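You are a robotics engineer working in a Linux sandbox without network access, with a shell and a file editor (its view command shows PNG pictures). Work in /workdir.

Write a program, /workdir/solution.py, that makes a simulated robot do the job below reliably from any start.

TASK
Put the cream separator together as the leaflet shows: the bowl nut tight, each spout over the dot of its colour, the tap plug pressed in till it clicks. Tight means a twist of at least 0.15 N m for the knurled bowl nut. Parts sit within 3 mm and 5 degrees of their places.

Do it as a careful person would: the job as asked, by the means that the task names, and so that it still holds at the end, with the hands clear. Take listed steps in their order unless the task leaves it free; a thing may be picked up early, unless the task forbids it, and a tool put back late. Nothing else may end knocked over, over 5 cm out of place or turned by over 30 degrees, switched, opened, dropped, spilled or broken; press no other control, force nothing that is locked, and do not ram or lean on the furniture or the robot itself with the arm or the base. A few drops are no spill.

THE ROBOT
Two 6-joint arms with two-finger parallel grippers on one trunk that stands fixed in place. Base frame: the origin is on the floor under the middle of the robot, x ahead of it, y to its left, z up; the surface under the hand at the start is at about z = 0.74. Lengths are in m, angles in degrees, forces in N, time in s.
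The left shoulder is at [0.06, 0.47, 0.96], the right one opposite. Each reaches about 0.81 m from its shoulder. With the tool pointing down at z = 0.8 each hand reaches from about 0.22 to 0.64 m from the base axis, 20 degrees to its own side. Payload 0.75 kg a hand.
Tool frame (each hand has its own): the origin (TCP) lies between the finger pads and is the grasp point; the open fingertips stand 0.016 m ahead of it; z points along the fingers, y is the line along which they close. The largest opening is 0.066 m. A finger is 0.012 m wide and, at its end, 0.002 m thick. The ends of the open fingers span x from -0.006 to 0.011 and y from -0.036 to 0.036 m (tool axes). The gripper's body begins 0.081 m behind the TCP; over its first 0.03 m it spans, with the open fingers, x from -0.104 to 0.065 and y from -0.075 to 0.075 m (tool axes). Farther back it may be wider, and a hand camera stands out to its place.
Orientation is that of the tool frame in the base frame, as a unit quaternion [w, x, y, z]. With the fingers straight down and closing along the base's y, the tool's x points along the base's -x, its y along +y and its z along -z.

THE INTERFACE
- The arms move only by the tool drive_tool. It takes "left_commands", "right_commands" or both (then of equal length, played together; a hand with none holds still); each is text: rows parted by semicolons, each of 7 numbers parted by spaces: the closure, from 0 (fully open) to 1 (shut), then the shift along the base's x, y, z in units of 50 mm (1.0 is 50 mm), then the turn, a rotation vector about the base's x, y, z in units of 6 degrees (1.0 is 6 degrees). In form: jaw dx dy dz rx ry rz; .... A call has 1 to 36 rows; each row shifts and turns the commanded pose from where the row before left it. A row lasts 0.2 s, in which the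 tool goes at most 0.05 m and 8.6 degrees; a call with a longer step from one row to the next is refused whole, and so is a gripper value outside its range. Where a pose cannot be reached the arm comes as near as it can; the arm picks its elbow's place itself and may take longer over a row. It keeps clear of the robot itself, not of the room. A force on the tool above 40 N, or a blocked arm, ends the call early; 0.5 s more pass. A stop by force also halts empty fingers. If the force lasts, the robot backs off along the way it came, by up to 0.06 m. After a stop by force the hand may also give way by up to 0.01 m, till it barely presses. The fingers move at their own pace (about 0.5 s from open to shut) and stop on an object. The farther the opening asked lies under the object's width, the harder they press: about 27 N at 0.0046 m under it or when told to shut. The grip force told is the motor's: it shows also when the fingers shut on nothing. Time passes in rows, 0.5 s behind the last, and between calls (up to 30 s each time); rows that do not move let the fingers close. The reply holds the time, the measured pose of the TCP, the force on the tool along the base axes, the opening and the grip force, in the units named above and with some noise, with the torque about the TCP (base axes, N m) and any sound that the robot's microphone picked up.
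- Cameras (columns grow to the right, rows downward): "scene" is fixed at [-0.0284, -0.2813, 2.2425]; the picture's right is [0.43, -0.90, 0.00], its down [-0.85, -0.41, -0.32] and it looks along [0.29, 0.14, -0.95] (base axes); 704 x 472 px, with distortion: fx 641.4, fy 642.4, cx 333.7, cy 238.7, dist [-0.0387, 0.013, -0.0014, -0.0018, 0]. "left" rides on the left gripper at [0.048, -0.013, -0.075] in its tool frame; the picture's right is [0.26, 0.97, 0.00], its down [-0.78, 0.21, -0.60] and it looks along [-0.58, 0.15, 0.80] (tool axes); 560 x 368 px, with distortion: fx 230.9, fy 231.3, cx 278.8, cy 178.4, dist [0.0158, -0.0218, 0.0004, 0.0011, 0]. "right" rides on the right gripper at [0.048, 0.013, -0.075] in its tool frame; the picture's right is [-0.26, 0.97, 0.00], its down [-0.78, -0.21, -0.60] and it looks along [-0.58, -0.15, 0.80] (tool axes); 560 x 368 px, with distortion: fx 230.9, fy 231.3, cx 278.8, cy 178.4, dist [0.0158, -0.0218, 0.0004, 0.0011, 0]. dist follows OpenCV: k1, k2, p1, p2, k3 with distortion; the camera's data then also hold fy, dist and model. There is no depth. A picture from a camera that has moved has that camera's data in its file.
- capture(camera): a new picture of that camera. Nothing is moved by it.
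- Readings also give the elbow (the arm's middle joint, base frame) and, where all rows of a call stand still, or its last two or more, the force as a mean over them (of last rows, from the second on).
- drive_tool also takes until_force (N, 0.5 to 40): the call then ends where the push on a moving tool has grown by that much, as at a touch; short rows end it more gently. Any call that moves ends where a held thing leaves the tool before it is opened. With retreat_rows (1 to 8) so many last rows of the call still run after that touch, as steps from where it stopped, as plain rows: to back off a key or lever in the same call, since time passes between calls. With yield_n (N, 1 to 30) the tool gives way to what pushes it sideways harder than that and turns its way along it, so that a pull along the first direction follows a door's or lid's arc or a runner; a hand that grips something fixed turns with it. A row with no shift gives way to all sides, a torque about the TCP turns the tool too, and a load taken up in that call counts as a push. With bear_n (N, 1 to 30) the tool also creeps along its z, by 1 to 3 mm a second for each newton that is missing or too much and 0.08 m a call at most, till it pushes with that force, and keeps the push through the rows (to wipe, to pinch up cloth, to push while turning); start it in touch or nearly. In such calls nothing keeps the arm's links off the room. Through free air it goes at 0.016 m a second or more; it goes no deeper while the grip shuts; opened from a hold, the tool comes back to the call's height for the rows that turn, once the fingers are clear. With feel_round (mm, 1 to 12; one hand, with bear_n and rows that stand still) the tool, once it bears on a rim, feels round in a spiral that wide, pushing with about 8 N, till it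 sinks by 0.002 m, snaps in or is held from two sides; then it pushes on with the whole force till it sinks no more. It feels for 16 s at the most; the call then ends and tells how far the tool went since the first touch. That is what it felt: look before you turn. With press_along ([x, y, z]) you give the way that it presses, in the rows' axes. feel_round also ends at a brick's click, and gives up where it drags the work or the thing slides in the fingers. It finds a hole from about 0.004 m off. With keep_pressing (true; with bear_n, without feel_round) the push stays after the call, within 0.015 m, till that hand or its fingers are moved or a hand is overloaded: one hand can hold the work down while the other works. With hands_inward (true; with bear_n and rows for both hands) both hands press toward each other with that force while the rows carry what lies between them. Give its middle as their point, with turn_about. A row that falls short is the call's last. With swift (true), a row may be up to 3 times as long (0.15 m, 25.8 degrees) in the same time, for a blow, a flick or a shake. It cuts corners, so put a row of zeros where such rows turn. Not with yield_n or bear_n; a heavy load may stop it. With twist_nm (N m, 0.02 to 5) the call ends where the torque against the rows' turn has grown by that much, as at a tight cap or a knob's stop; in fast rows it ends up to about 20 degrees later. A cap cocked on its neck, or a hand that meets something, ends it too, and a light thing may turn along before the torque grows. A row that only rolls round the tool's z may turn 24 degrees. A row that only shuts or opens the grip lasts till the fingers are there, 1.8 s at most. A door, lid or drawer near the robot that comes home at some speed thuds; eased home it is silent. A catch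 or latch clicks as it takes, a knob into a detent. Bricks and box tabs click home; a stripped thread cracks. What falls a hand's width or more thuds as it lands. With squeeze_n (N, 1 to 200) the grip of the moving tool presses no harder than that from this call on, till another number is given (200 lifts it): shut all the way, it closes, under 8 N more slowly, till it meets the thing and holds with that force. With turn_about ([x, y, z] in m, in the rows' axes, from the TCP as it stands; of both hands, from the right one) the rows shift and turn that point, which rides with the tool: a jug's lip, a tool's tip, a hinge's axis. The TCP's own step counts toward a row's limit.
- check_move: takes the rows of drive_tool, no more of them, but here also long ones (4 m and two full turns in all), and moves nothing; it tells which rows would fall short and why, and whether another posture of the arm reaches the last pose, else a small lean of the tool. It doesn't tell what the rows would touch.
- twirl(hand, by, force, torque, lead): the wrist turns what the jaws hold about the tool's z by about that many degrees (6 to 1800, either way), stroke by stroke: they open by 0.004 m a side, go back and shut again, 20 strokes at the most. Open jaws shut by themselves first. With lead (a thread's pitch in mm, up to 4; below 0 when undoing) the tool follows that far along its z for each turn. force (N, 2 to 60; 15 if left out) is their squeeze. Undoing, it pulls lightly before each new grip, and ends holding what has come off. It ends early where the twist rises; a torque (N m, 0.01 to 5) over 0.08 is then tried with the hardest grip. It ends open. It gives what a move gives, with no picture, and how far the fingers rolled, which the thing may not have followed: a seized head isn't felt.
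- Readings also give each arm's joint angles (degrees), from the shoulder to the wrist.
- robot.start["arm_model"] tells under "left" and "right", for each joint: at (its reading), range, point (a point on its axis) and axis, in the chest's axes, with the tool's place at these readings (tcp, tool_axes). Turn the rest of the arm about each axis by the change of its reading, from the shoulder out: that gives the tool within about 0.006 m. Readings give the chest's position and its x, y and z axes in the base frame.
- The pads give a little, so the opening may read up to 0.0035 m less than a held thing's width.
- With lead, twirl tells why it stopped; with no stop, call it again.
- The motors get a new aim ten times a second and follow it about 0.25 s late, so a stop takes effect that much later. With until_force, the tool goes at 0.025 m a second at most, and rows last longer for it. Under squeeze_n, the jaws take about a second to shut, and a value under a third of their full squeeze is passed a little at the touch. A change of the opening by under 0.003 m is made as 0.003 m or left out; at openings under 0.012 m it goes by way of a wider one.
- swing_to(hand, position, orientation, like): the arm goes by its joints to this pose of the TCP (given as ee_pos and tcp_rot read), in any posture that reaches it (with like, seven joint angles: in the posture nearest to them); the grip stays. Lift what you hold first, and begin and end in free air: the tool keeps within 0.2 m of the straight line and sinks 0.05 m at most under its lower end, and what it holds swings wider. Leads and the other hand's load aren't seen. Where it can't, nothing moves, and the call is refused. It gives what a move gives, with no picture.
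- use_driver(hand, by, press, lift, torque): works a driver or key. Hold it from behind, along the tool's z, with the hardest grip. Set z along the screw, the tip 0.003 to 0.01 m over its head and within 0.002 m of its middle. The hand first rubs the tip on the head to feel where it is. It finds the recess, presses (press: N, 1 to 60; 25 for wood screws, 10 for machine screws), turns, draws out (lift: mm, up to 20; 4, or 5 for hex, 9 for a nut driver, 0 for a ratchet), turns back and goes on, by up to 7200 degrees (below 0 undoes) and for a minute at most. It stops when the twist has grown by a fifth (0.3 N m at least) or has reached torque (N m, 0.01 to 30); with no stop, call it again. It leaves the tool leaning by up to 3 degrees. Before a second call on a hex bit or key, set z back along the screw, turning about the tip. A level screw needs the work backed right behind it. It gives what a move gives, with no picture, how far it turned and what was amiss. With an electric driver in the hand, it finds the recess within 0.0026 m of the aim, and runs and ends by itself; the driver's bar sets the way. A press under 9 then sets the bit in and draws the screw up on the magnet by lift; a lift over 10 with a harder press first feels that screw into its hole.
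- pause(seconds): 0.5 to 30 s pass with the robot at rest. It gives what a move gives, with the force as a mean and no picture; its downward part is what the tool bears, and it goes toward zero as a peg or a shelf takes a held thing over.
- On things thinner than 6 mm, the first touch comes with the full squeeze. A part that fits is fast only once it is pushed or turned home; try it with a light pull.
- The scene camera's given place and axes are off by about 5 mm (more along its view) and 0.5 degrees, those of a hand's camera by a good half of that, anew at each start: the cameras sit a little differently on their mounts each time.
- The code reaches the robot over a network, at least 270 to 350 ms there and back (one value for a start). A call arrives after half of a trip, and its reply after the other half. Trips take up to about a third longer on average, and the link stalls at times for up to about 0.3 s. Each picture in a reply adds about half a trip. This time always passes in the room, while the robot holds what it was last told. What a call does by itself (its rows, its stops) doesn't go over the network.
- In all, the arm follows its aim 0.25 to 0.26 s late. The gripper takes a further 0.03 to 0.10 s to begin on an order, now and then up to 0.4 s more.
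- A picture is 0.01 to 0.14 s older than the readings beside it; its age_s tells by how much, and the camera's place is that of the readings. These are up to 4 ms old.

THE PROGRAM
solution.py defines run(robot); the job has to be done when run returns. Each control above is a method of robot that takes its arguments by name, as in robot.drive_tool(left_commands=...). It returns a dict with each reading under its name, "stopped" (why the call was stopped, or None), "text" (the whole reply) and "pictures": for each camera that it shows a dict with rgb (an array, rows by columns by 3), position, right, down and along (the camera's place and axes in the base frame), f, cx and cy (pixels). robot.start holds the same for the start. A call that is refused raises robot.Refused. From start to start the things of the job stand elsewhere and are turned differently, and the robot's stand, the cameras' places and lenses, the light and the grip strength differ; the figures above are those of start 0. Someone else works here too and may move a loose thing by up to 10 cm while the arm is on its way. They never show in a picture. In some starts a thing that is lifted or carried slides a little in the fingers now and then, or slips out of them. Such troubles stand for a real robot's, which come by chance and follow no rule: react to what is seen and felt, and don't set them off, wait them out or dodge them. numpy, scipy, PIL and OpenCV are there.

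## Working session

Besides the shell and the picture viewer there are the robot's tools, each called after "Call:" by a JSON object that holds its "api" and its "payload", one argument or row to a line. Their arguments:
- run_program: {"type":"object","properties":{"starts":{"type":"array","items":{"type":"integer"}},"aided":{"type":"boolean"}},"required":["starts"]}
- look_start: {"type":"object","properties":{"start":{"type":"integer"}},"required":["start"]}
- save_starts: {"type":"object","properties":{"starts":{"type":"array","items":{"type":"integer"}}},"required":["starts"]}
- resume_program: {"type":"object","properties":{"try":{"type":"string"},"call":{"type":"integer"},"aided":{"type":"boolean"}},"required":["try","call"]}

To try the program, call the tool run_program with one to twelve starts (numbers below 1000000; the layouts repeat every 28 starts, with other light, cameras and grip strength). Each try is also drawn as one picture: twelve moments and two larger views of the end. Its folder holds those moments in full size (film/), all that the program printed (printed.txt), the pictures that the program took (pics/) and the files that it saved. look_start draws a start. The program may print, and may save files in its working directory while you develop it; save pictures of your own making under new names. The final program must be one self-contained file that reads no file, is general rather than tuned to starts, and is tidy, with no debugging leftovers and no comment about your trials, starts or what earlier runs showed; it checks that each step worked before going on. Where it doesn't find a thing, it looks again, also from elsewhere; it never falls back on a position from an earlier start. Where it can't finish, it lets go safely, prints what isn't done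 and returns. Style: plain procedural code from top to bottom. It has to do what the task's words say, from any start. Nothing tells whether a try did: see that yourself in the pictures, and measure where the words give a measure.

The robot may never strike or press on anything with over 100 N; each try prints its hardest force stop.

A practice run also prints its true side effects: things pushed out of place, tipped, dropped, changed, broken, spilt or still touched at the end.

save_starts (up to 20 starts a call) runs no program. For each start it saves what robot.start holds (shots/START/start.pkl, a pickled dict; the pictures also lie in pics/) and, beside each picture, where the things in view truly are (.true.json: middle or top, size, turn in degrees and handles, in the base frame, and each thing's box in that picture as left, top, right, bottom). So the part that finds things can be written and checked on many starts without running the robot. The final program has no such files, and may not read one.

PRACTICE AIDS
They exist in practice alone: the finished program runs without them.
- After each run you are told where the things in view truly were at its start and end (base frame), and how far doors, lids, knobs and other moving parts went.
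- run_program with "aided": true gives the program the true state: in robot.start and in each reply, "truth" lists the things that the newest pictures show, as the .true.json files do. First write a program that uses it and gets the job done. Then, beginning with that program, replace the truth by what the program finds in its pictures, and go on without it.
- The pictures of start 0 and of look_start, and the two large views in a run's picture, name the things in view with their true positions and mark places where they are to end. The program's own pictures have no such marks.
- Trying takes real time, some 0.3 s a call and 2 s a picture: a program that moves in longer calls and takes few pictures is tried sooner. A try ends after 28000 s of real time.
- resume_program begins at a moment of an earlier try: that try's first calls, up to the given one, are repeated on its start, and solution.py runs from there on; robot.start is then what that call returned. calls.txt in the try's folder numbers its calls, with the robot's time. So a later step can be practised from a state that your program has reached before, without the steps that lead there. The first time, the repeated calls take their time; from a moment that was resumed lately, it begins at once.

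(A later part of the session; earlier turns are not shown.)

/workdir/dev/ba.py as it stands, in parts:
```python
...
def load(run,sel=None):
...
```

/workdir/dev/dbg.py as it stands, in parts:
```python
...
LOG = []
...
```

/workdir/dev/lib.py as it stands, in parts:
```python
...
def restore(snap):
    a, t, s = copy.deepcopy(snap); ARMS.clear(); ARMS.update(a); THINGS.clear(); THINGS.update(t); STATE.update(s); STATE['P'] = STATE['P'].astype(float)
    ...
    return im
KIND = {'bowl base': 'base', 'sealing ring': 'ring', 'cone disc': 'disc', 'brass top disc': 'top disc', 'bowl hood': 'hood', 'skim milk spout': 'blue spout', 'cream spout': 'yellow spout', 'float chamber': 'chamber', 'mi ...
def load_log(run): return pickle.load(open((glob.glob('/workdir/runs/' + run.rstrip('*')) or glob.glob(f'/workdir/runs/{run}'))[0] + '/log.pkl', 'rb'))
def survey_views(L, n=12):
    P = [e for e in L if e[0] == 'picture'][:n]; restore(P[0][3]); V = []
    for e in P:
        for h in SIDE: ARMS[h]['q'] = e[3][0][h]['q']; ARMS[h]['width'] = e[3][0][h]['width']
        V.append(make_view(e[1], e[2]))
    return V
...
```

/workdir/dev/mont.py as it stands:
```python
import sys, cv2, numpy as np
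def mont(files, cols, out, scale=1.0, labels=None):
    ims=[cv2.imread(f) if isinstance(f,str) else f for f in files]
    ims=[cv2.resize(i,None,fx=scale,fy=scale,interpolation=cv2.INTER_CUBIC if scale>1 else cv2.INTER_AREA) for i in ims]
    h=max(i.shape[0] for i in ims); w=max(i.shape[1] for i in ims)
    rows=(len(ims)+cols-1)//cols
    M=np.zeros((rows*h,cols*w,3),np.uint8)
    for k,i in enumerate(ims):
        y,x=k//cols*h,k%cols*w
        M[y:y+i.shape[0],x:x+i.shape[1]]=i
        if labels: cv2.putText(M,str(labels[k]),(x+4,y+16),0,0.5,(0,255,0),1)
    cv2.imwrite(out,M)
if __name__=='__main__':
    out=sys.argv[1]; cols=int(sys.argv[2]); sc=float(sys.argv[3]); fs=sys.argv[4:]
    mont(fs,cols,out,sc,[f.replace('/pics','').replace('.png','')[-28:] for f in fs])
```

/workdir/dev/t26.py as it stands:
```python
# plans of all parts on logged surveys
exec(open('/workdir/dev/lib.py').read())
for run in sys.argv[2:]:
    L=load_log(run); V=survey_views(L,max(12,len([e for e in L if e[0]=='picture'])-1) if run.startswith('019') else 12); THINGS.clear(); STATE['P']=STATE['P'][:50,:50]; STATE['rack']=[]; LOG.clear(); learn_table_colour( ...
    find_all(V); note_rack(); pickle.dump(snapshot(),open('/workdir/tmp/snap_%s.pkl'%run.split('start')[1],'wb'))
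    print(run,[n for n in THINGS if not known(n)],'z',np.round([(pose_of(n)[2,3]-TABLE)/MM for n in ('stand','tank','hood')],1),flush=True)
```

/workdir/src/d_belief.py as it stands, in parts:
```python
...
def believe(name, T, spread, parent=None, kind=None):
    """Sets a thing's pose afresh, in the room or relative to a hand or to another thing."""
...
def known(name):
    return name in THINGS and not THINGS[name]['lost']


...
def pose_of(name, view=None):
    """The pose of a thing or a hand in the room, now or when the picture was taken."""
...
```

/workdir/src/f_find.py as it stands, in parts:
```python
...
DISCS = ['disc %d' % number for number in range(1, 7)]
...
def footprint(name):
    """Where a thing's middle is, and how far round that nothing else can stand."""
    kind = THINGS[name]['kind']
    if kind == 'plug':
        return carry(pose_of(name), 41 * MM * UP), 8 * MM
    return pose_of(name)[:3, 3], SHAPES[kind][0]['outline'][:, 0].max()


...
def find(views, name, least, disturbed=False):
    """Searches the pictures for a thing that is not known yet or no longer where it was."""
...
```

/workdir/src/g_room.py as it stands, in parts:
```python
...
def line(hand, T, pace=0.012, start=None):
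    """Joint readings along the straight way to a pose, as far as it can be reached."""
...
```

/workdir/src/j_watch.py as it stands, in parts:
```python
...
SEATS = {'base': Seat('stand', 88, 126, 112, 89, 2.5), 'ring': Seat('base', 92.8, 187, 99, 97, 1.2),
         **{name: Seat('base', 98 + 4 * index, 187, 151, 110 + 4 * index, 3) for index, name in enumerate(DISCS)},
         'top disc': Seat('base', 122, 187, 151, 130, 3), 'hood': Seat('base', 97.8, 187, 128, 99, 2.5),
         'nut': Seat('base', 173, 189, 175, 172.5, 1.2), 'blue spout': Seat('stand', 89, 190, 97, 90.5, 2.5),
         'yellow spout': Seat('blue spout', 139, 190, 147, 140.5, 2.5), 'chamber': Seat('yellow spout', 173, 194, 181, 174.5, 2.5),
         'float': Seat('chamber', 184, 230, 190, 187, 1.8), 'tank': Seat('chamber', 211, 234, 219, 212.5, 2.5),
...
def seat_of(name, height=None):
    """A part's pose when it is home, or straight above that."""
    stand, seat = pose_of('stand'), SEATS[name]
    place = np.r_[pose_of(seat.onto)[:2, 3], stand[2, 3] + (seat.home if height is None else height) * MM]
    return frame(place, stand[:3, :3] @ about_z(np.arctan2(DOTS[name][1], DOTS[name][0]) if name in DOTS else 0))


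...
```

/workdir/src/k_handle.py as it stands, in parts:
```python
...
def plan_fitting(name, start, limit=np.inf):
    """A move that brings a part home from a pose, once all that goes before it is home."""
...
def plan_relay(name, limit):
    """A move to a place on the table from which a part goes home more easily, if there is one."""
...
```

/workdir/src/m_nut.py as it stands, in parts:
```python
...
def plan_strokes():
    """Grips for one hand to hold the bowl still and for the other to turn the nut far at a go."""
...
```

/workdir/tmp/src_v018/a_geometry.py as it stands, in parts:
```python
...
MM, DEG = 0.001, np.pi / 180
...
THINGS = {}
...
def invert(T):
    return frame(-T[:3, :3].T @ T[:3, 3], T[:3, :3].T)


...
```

```bash
cd /workdir && cat > dev/t27.py <<'EOF'
# plug candidates and merits, from snapshot + logged pictures
exec(open('/workdir/dev/lib.py').read())
if len(sys.argv)>2: exec(open(sys.argv[2]).read())
for n in sys.argv[1].split(','):
    run=glob.glob('/workdir/runs/01[89]_start'+n)[0].split('/')[-1]
    L=load_log(run); V=survey_views(L,max(12,len([e for e in L if e[0]=='picture'])-1) if run.startswith('019') else 12)
    restore(pickle.load(open('/workdir/tmp/snap_%s.pkl'%n,'rb'))); old=footprint('plug')[0] if known('plug') else None; THINGS['plug']['lost']=True; LOG.clear(); t0=time.time()
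    ok=find(V,'plug',0.5); F=[e for e in LOG if e[0]=='find'][-1][2]
    s=pose_of('stand')[:2,3]
    print(n,ok,'' if old is None else 'moved %d'%(np.linalg.norm(footprint('plug')[0]-old)/MM),[(float(m),((p-s)/MM).round().astype(int).tolist()) for m,p in F if m>0][:5],len(F),'%.0fs'%(time.time()-t0),flush=True)
EOF
cat > dev/t28.py <<'EOF'
# plans for every part
exec(open('/workdir/dev/lib.py').read())
for n in sys.argv[1].split(','):
    restore(pickle.load(open('/workdir/tmp/snap_%s.pkl'%n,'rb'))); line=[]; t0=time.time()
    for name in SEATS:
        if not known(name): continue
        if name=='blue spout' and known('plug'):
            d=plan_fitting('plug',pose_of('plug')); txt='PLUG '+('%s%d:%.1f'%(d['hand'][0],d['tilt'],d['cost']) if d else 'None')
            if not d or d['cost']>=6.5:
                p=plan_relay('plug',d['cost'] if d else np.inf); txt+=' relay '+('%s%d@%d:%.1f>%.1f'%(p['hand'][0],p['tilt'],p['grip'].height,p['cost'],p['onward']) if p else 'NONE')
            line.append(txt)
        if name=='plug': continue
        d=plan_fitting(name,pose_of(name)); txt='%s '%name.replace('disc ','d').replace(' spout','')[:3]+('%s%d:%.1f'%(d['hand'][0],d['tilt'],d['cost']) if d else 'None')
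        if not d or d['cost']>=6.5:
            p=plan_relay(name,d['cost'] if d else np.inf); txt+=' relay '+('%s%d:%.1f>%.1f'%(p['hand'][0],p['tilt'],p['cost'],p['onward']) if p else 'NONE')
        if name not in DISCS[1:5] or not d or d['cost']>4: line.append(txt)
        believe(name,invert(pose_of('stand'))@seat_of(name),np.zeros(6),'stand')
        if name=='nut':
            try: s=plan_strokes(); line.append('STR %s %s %d'%(s['hand'][0],s['tilt'],round(s['stroke']/DEG)))
            except RuntimeError as e: line.append('STR NONE')
    print(n,(pose_of('stand')[:2,3]*100).round().astype(int),'%.0fs'%(time.time()-t0),', '.join(line),flush=True)
EOF
(python dev/t27.py 17,26,5,12,25,16 > tmp/o1 2>&1; python dev/t28.py 0,2,5,7,8,13,15,17,18,23,24,27 >> tmp/o1 2>&1 ) & python dev/t28.py 3,4,6,9,10,11,12,14,16,19,25,26 > tmp/o2 2>&1; wait; cat tmp/o1 tmp/o2 | cut -c1-330
```

```text
17 False  [(0.41, [-156, -108]), (0.5, [-97, -86])] 14 12s
26 False  [(0.38, [126, 650]), (0.35, [186, 685])] 14 20s
5 True moved 1 [(0.51, [116, 69]), (0.43, [43, 53])] 14 12s
12 True moved 4 [(0.56, [102, 100]), (0.44, [109, 133])] 14 13s
25 True moved 3 [(0.56, [98, -130]), (0.49, [101, -152]), (0.43, [108, -81])] 14 11s
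16 True moved 3 [(0.65, [133, -54]), (0.56, [91, -99]), (0.41, [-324, 569])] 14 12s
0 [ 40 -10] 19s bas l40:1.1, rin l45:6.1, d1 l35:2.8, d6 r30:1.9, top r20:1.6, hoo l40:1.5, nut l35:2.9, STR r (10, -85, 1.7) 150, PLUG r50:4.0, blu r25:2.2, yel r25:1.5, cha r20:0.5, flo None relay NONE, tan r20:0.5
2 [46 -5] 12s bas l35:1.0, rin l45:5.8, d1 l30:2.6, d6 l30:2.2, top l30:2.4, hoo l40:1.3, nut l35:2.6, STR r (30, -75, 1.8) 120, PLUG r50:1.7, blu r40:2.2, yel r25:1.6, cha r40:1.0, flo l30:2.8, tan r30:0.6
5 [ 45 -16] 43s bas l55:2.8, rin l50:6.3, d1 l50:4.5, d2 l50:4.9, d4 l55:4.0, d6 r25:1.7, top r25:1.8, hoo r40:1.6, nut l55:4.4, STR r (10, -85, 2.2) 150, PLUG None relay NONE, blu r15:2.2, yel r15:1.2, cha r20:0.5, flo None relay l25:1.0>0.7, tan r20:0.5
7 [36 -5] 47s bas l30:0.6, rin l45:5.7, d1 l25:2.3, d6 l20:2.0, top l20:2.0, hoo l30:0.9, nut l25:2.4, STR r (10, -85, 1.7) 150, PLUG None relay NONE, blu r15:2.4, yel r25:1.5, cha r20:0.5, flo l25:1.2, tan r20:0.5
8 [ 46 -16] 49s bas r40:1.4, rin l60:6.9 relay NONE, d1 l55:4.3, d2 l55:4.8, d4 l55:5.5, d6 r45:4.1, top r30:2.0, hoo l60:3.2, nut l55:4.4, STR r (10, -85, 2.3) 150, PLUG None relay NONE, blu r20:1.9, yel r15:1.3, cha r25:0.5, flo None relay NONE, tan r20:0.5
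13 [41 -6] 45s bas l30:0.8, rin l45:5.8, d1 l30:2.3, d6 l30:2.1, top l25:2.3, hoo l35:1.0, nut l30:2.6, STR r (10, -75, 2.0) 135, PLUG None relay NONE, blu r20:1.8, yel r25:1.4, cha r30:0.6, flo l30:3.3, tan r25:0.5
15 [ 35 -10] 48s bas l35:0.8, rin l40:6.0, d1 r25:1.7, d6 r35:2.1, top r20:1.8, hoo l35:1.1, nut l30:2.7, STR r (0, -85, 1.6) 150, PLUG None relay NONE, blu r20:2.1, yel r15:1.6, cha r15:0.5, flo l30:2.0, tan r25:0.4
17 [ 45 -15] 22s bas r40:1.2, rin l60:6.7 relay NONE, d1 l50:4.0, d4 l50:5.1, d6 r25:1.6, top r20:1.7, hoo l55:2.9, nut l50:4.8, STR r (10, -85, 2.1) 150, blu r15:2.1, yel r25:1.2, cha r20:0.5, flo None relay l25:0.9>2.0, tan r20:0.5
18 [40 10] 14s bas l25:0.4, rin l45:5.7, d1 l15:1.7, d6 l15:1.9, top l15:1.7, hoo l20:0.6, nut l35:2.5, STR l (10, -85, 1.7) 150, PLUG l60:4.6, blu l45:2.0, yel r40:2.2, cha r40:1.2, flo l15:0.7, tan r40:1.3
23 [ 51 -10] 31s bas l50:2.3, rin l50:6.3, d1 l45:4.8, d4 l45:7.5 relay NONE, d6 r30:1.7, top r30:2.3, hoo l55:2.7, nut l50:3.9, STR r (20, -85, 2.9) 120, PLUG None relay l70@73:4.0>3.8, blu r20:2.2, yel r25:1.2, cha r35:0.7, flo None relay NONE, tan r30:0.6
24 [ 36 -15] 23s bas r30:0.7, rin l45:5.7, d1 r20:1.5, d6 l40:3.2, top r20:1.6, hoo r40:1.2, nut l45:3.3, STR r (0, -85, 1.7) 150, PLUG None relay r-70@73:3.0>2.4, blu r15:2.2, yel r15:1.2, cha r20:0.5, flo None relay l30:0.8>7.4, tan r15:0.5
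27 [ 40 -15] 23s bas r30:0.7, rin l45:5.4, d1 r30:2.0, d6 r25:1.6, top r20:1.6, hoo l50:2.3, nut l50:3.7, STR r (0, -85, 1.8) 150, PLUG None relay r110@73:3.5>3.3, blu r15:1.8, yel r15:1.5, cha r15:0.5, flo None relay l25:0.9>1.2, tan r15:0.5
3 [ 40 -10] 15s bas l35:1.1, rin l45:5.9, d1 r25:1.6, d6 r35:2.4, top r25:1.9, hoo l40:1.4, nut l35:3.1, STR r (10, -85, 1.7) 150, PLUG r-50:4.0, blu r20:2.3, yel r15:1.5, cha r20:0.5, flo l30:5.1, tan r20:0.5
4 [ 41 -10] 50s bas l40:1.2, rin l45:5.7, d1 r25:1.6, d6 l35:2.8, top r25:1.9, hoo l45:1.4, nut l40:2.9, STR r (10, -85, 1.8) 150, PLUG None relay NONE, blu r25:2.3, yel r15:1.3, cha r20:0.5, flo None relay NONE, tan r20:0.5
6 [41 -5] 17s bas l30:0.7, rin l45:5.8, d1 l25:2.2, d6 l25:2.2, top l30:2.1, hoo l35:1.0, nut l25:2.5, STR r (10, -85, 2.0) 135, PLUG None relay l-90@73:3.4>1.4, blu r40:2.1, yel r25:1.4, cha r30:0.6, flo l30:1.7, tan r25:0.5
9 [41 -5] 23s bas l35:0.8, rin l45:5.5, d1 l30:2.1, d6 l25:2.4, top r30:2.2, hoo l35:1.0, nut l30:2.4, STR r (10, -85, 2.2) 150, PLUG None relay l100@73:4.1>1.3, blu r15:2.0, yel r15:1.6, cha r30:0.6, flo l30:1.5, tan r25:0.5
10 [ 41 -11] 25s bas l40:1.1, rin l45:5.9, d1 r25:1.6, d6 r35:2.7, top r25:1.9, hoo l45:1.6, nut l40:2.9, STR r (10, -85, 1.8) 150, PLUG None relay l80@45:6.9>1.8, blu r15:2.2, yel r25:1.3, cha r20:0.5, flo None relay l15:0.9>0.9, tan r20:0.5
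11 [40 -9] 26s bas l35:1.1, rin l45:6.0, d1 l35:3.0, d6 l35:2.5, top r20:1.9, hoo l40:1.5, nut l40:2.9, STR r (10, -85, 1.8) 150, PLUG None relay l-90@45:6.3>1.8, blu r15:1.9, yel r25:1.5, cha r25:0.5, flo l30:3.9, tan r20:0.5
12 [ 40 -11] 25s bas l40:1.1, rin l40:6.1, d1 r25:1.6, d6 l40:2.8, top r20:1.8, hoo l40:1.5, nut l40:3.0, STR r (10, -85, 1.7) 150, PLUG None relay l-100@73:4.0>2.9, blu r15:1.9, yel r15:1.5, cha r30:0.6, flo None relay NONE, tan r20:0.5
14 [41  0] 17s bas l30:0.6, rin l-40:5.9, d1 l20:2.2, d6 l20:1.7, top l20:1.9, hoo l30:0.8, nut l20:2.7, STR r (30, -75, 2.2) 135, PLUG None relay r110@73:3.4>1.1, blu r40:2.3, yel r25:1.4, cha r30:0.7, flo l25:1.0, tan r25:0.7
16 [46 -5] 11s bas l35:1.0, rin l45:5.8, d1 l30:2.7, d6 l35:2.6, top r35:2.4, hoo l40:1.4, nut l35:2.7, STR r (20, -85, 2.2) 120, PLUG r60:4.0, blu r40:2.3, yel r25:1.2, cha r25:0.6, flo l30:3.1, tan r30:0.6
19 [41 -5] 13s bas l30:0.8, rin l45:5.9, d1 r30:1.7, d6 l25:2.0, top r25:2.0, hoo l35:1.1, nut l25:3.2, STR r (10, -85, 2.0) 135, PLUG r60:1.5, blu r25:2.0, yel r25:1.4, cha r25:0.5, flo l30:1.6, tan r25:0.5
25 [ 36 -11] 51s bas l35:0.9, rin l45:5.4, d1 r25:1.6, d6 l30:2.2, top r25:2.1, hoo l40:1.2, nut l35:2.7, STR r (10, -75, 1.6) 150, PLUG None relay NONE, blu r15:2.0, yel r15:1.4, cha r25:0.5, flo l30:2.3, tan r25:0.5
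26 [45 -5] 11s bas l40:1.0, rin l45:5.7, d1 l30:2.5, d6 l30:2.4, top r30:2.4, hoo l40:1.2, nut l35:2.7, STR r (20, -85, 2.2) 120, blu r40:2.2, yel r25:1.3, cha r25:0.6, flo l30:2.8, tan r30:0.6
```

```bash
cd /workdir; ls; ls src dev; wc -l src/*.py
```

```text
__pycache__
dev
pics
runs
shots
solution.py
src
start0
tmp
dev:
ba.py
ba2.py
ba3.py
base.py
build.sh
crop.py
dbg.py
e1.py
e2.py
e3.py
err.py
errfit.py
fing.py
fing2.py
fing3.py
fitbox.py
fpics.py
hough.py
kin.py
lay.py
lay2.py
lib.py
mont.py
n.sh
notes.py
plugs.py
plugviews.py
rect.py
rect2.py
replies.py
show.py
showc.py
sub.py
sysid.py
sysid2.py
sysid3.py
t1.py
t10.py
t11.py
t12.py
t13.py
t2.py
t20.py
t21.py
t22.py
t23.py
t24.py
t25.py
t26.py
t27.py
t28.py
t3.py
t4.py
t5.py
t6.py
t7.py
t8.py
t9.py
trk.py
truth.py
vis.py
wire.py
x1.py
x2.py
x3.py
x4.py
x5.py
x6.py
x7.py
x8.py

src:
a_geometry.py
b_arm.py
c_shapes.py
d_belief.py
e_vision.py
f_find.py
g_room.py
h_plan.py
i_survey.py
j_watch.py
k_handle.py
l_check.py
m_nut.py
n_job.py
  134 src/a_geometry.py
   76 src/b_arm.py
   51 src/c_shapes.py
  132 src/d_belief.py
  369 src/e_vision.py
  240 src/f_find.py
  255 src/g_room.py
   78 src/h_plan.py
   73 src/i_survey.py
  128 src/j_watch.py
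  240 src/k_handle.py
  103 src/l_check.py
  112 src/m_nut.py
   74 src/n_job.py
 2065 total
```

```bash
cd /workdir; cat src/a_geometry.py src/b_arm.py src/c_shapes.py
```

```text
"""Puts the cream separator together with two soft arms, guided by their hand cameras."""
import collections
import itertools

import cv2
import numpy as np
from scipy.spatial.distance import cdist

MM, DEG = 0.001, np.pi / 180
TABLE = 0.74
UP = np.array([0.0, 0.0, 1.0])
STATE = {}
ARMS = {}
THINGS = {}

# ---------------------------------------------------------------- geometry

UPPER_ARM, FOREARM, WRIST, ELBOW_BEND = 0.3059, 0.300, 0.1997, 11.2 * DEG
SIDE = {'left': 1.0, 'right': -1.0}
JOINT_LOW = np.array([-170, -95, 24, -165, 12, -168]) * DEG
JOINT_HIGH = np.array([170, 66, 165, 165, 120, 168]) * DEG


def turn(vector):
    return cv2.Rodrigues(np.asarray(vector, float))[0]


def turn_vector(R):
    skew = np.array([R[2, 1] - R[1, 2], R[0, 2] - R[2, 0], R[1, 0] - R[0, 1]]) / 2
    size = np.linalg.norm(skew)
    return skew * np.arctan2(size, (np.trace(R) - 1) / 2) / max(size, 1e-12)


def about_y(angle):
    c, s = np.cos(angle), np.sin(angle)
    return np.array([[c, 0, s], [0, 1, 0], [-s, 0, c]])


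def about_z(angle):
    c, s = np.cos(angle), np.sin(angle)
    return np.array([[c, -s, 0], [s, c, 0], [0, 0, 1]])


def frame(position=(0, 0, 0), R=None):
    T = np.eye(4)
    T[:3, 3] = position
    if R is not None:
        T[:3, :3] = R
    return T


def invert(T):
    return frame(-T[:3, :3].T @ T[:3, 3], T[:3, :3].T)


def carry(T, points):
    return np.asarray(points) @ T[:3, :3].T + T[:3, 3]


def shifted(T, shift):
    return frame(T[:3, 3] + shift, T[:3, :3])


def nudged(T, step):
    """T shifted by step[:3] and turned about its own origin by step[3:]."""
    return frame(T[:3, 3] + step[:3], turn(step[3:]) @ T[:3, :3])


def difference(A, B):
    """The step that nudges B into A."""
    return np.r_[A[:3, 3] - B[:3, 3], turn_vector(A[:3, :3] @ B[:3, :3].T)]


def cross_matrix(v):
    return np.array([[0, -v[2], v[1]], [v[2], 0, -v[0]], [-v[1], v[0], 0]])


def wrap(angle):
    return (angle + np.pi) % (2 * np.pi) - np.pi


def leaning(azimuth, tilt):
    """Tool axes with the fingers down and leaning toward the azimuth, the camera under them."""
    return about_z(azimuth) @ about_y(np.pi - tilt)


def shoulder(hand):
    return np.array([0.06, 0.47 * SIDE[hand], 0.96])


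def linkage(hand, q):
    """The tool's pose at these joint angles, with each joint's axis and a point on it."""
    waist = about_z(q[0])
    fore = waist @ about_y(q[1] + q[2])
    rolled = fore @ about_z(q[3])
    R = rolled @ about_y(q[4]) @ about_z(q[5])
    root = shoulder(hand)
    elbow = root + UPPER_ARM * (waist @ about_y(q[1] + ELBOW_BEND))[:, 2]
    wrist = elbow + FOREARM * fore[:, 2]
    axes = np.array([UP, waist[:, 1], waist[:, 1], fore[:, 2], rolled[:, 1], R[:, 2]])
    return frame(wrist + WRIST * R[:, 2], R), axes, np.array([root, root, elbow, wrist, wrist, wrist])


def forward(hand, q):
    return linkage(hand, q)[0]


def jacobian(hand, q, point):
    _, axes, pivots = linkage(hand, q)
    return np.hstack([np.cross(axes, point - pivots), axes]).T


def inverse(hand, T):
    """Joint angles for a tool pose, or None where it is out of reach."""
    wrist = T[:3, 3] - WRIST * T[:3, 2] - shoulder(hand)
    cosine = (wrist @ wrist - UPPER_ARM ** 2 - FOREARM ** 2) / (2 * UPPER_ARM * FOREARM)
    if abs(cosine) > 1:
        return None
    waist, bend = np.arctan2(wrist[1], wrist[0]), np.arccos(cosine)
    lean = np.arctan2(np.hypot(*wrist[:2]), wrist[2]) - np.arctan2(FOREARM * np.sin(bend), UPPER_ARM + FOREARM * cosine)
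    M = (about_z(waist) @ about_y(lean + bend)).T @ T[:3, :3]
    return np.array([waist, lean - ELBOW_BEND, bend + ELBOW_BEND, np.arctan2(M[1, 2], M[0, 2]),
                     np.arccos(np.clip(M[2, 2], -1, 1)), np.arctan2(M[2, 1], -M[2, 0])])


def gravity_levers(hand, q):
    """How hard the arm's weight turns each joint, about 1 at full stretch."""
    T, axes, pivots = linkage(hand, q)
    centres = np.array([pivots[2], pivots[3], carry(T, [-0.02, 0, -0.12])])
    weights = np.array([[0, 0, 0], [0.5, 0.5, 0.9], [0, 0.8, 1.6], [0, 0, 12], [0, 0, 12], [0, 0, 12]])
    arms = weights @ centres - weights.sum(1)[:, None] * pivots
    return (np.cross(arms, -UP) * axes).sum(1)


# ---------------------------------------------------------------- moving the arms

OPENING = 0.066
STICK = np.array([0.03, 0.10, 0.05, 0.08, 0.08, 0.15]) * DEG
STIFFNESS = np.array([100, 400, 430, 12, 57, 11.5])


def demand(condition, trouble):
    if not condition:
        raise RuntimeError(trouble)


def take_readings(reply):
    for hand, arm in ARMS.items():
        q = np.delete(reply[hand + '_joint angles'], 2) * DEG
        q[[0, 3, 5]] *= -SIDE[hand]
        tcp = forward(hand, q)[:3, 3]
        J = jacobian(hand, q, tcp)[:3]
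        arm['q'] = q + J.T @ np.linalg.solve(J @ J.T + 0.03 * np.eye(3), reply[hand + '_ee_pos'] - tcp)
        arm['width'] = reply[hand + '_gripper_width']
        arm['squeeze'] = reply[hand + '_grip_force']
    STATE['heard'] += reply.get('heard') or ''
    STATE['reply'] = reply  #dbg
    record('reply', {k: v for k, v in reply.items() if k not in ('pictures', 'truth', 'arm_model')}, {h: (a['q'], a.get('aim'), a.get('way')) for h, a in ARMS.items()})  #dbg
    return reply


def lead(hand, q, way):
    """How far each motor's aim lies from its joint while that moves this way, by sag and friction."""
    load = gravity_levers(hand, q)
    friction = np.array([0.14, 0.40 + 0.95 * abs(load[1]), 0.42, 0.14, 0.22, 0.14])
    return (way * friction - load * [0, 1.6, 0.45, 0.3, 0.35, 0]) * DEG


def send(hand, aims, **options):
    """Plays motor aims, one row each; a step too long for a row is split."""
    arm, rows = ARMS[hand], []
    last = forward(hand, arm['aim'])
    for aim in aims:
        pose = forward(hand, aim)
        step = difference(pose, last)
        count = int(max(np.linalg.norm(step[:3]) / 0.049, np.linalg.norm(step[3:]) / (8.5 * DEG))) + 1
        row = np.r_[arm['jaw'], step[:3] / 0.05 / count, step[3:] / (6 * DEG) / count]
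        rows += [' '.join('%.5f' % value for value in row)] * count
        last, arm['aim'] = pose, aim
    for first in range(0, len(rows), 36):
        reply = take_readings(STATE['robot'].drive_tool(**{hand + '_commands': '; '.join(rows[first:first + 36])}, **options))
        if reply['stopped']:
            break
    return reply


def follow(hand, path, rest=1, free=True, **options):
    """Leads the joints along a path. A move in free air also shows where the aim has drifted to."""
    arm = ARMS[hand]
    held, aim, way, aims = arm['q'], arm['aim'], arm['way'], []
    moved, trust = np.zeros(6, bool), min(0.3 + np.abs(path[-1] - held).max() / (40 * DEG), 0.7)
    for q in path:
        moving = np.abs(q - held) > STICK
        new_way = np.where(moving, np.sign(q - held), way)
        ahead = lead(hand, q, new_way)
        if not aims and new_way[1] != way[1]:
            aims.append(np.where(moving, held + ahead, aim))
        held, aim, way = np.where(moving, q, held), np.where(moving, q + ahead, aim), new_way
        moved |= moving
        aims.append(aim)
    arm['way'] = way
    reply = send(hand, aims + [aim] * rest, **options)
    if reply['stopped']:
        arm['way'] = np.zeros(6)
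        arm['aim'] = arm['q'] + lead(hand, arm['q'], arm['way'])
    elif free:
        arm['aim'] = arm['aim'] + trust * moved * (arm['q'] - held)
    return reply


# ---------------------------------------------------------------- the parts

def body(outline, place=None, rounded=False):
    """A solid of revolution: (radius, height) corners in mm, up the outside and down the inside."""
    return {'outline': np.reshape(outline, (-1, 2)) * MM, 'place': frame() if place is None else place, 'rounded': rounded}


def box(place, x, y, z):
    """A box by its ranges in mm along the axes of a place."""
    ranges = np.array([x, y, z]) * MM
    return invert(place @ frame(ranges.mean(1))), (ranges[:, 1] - ranges[:, 0]) / 2


def cup(height, inside):
    """A cup that stands with its foot lip in the chamfered rim of the one below."""
    return body([45, 0, 45, 7.8, 52, 7.8, 52, height, 47.3, height, 45.8, height - 1.5] + inside)


def pipe(height):
    return body([7, 56, 7, 117.5, 4.8, 117.5], frame(height * MM * UP, about_y(100.4 * DEG)))


DOTS = {'blue spout': np.array([-44, 62.5, 7.4]) * MM, 'yellow spout': np.array([-44, -62.5, 7.4]) * MM}
SHAPES = {
    'stand': [body([50.3, 7, 35.2, 20.3, 35.2, 61.3, 52, 75, 52, 96.8, 47.3, 96.8, 45.8, 95.3, 45.8, 75.7, 12.1, 75.7, 12.1, 88, 5, 88, 5, 111, 0, 111]),
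              body([9.3, 0, 0, 0], frame(DOTS['blue spout'])), body([9.3, 0, 0, 0], frame(DOTS['yellow spout']))],
    'base': [body([35.2, 0, 35.2, 4.8, 28.1, 4.8, 28.1, 8.8, 13, 8.8, 13, 30.2, 8, 30.2, 8, 73, 4.6, 74.6, 4.6, 87, 0, 87])],
    'ring': [body([29.8, 0, 35, 0, 35, 4.8, 29.8, 4.8, 29.8, 0])],
    'disc': [body([29.7, 0, 29.7, 2.6, 13, 24.6, 8.45, 24.6])],
    'top disc': [body([29.7, 0, 29.7, 2.6, 11.7, 24, 11.7, 34.7, 8.4, 34.7])],
    'hood': [body([35.1, 0, 35.1, 28, 16, 54.1, 16, 66, 8.2, 66])],
    'nut': [body([14.55, 0, 14.55, 13, 5, 13])],
    'blue spout': [cup(58, [45.8, 39, 42, 39, 42, 45, 38.9, 45, 38.9, 36, 45.8, 36, 45.8, 8, 42.5, 8, 42.5, 0, 45, 0]), pipe(55.6)],
    'yellow spout': [cup(42, [45.8, 15, 25, 15, 25, 21, 21.8, 21, 21.8, 12, 42.5, 12, 42.5, 0, 45, 0]), pipe(31.6)],
    'chamber': [cup(46, [45.8, 11, 30, 11, 30, 17, 27.8, 17, 27.8, 11, 3.5, 11])],
    'float': [body([25, 0, 25, 10, 23, 12, 7, 12, 7, 24, 5, 26, 0, 26], rounded=True)],
    'tank': [body([45, 0, 45, 8, 52, 8, 80, 50, 80, 80, 76.3, 80, 76.3, 50.2, 47.9, 11.1, 10, 11.1, 10, 26, 5.8, 26])],
    'holder': [body([24, 0, 24, 4.6, 12, 4.6, 12, 20, 4.4, 20])],
    'plug': [body([0, 0, 4.4, 0, 4.4, 14, 7.6, 14, 7.6, 18.2, 5.05, 18.2, 5.05, 63.7, 11.7, 63.7, 11.7, 82, 0, 82])],
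}

# The stand's plate, and what rises from it: column, bridge, crank and handle. Ranges in mm from the spindle.
PLATE = (-72, 170), (-77, 77), (0, 7)
FITTINGS = [((90, 154), (-23, 23), (0, 126)), ((30, 90), (-20, 20), (0, 56)), ((113, 131), (-47, -23), (35, 112)), ((111, 133), (-100, -46), (33, 55))]

# The outline of a finger as its camera sees it, and two hulls round it: x, distance from the pad, z.
FINGER_EDGE = np.array([[-19.16, 5.12, -35.02], [-1.15, 0.15, 15.09], [8.54, 0.63, 16.58], [16.7, 19.3, -24.86]]) * MM
FINGER_HULLS = [np.array([[-1.2, 0.1, 15.1], [8.5, 0.6, 16.6], [-30, 8.1, -65], [20.8, 28.6, -45.6], [-30, 33, -65]]) * MM,
                np.array([[16, 23, -36], [23, 32, -39], [35, 5, -59], [32, 18, -78], [-19, 31, -70], [-30, 8.1, -65]]) * MM]
```

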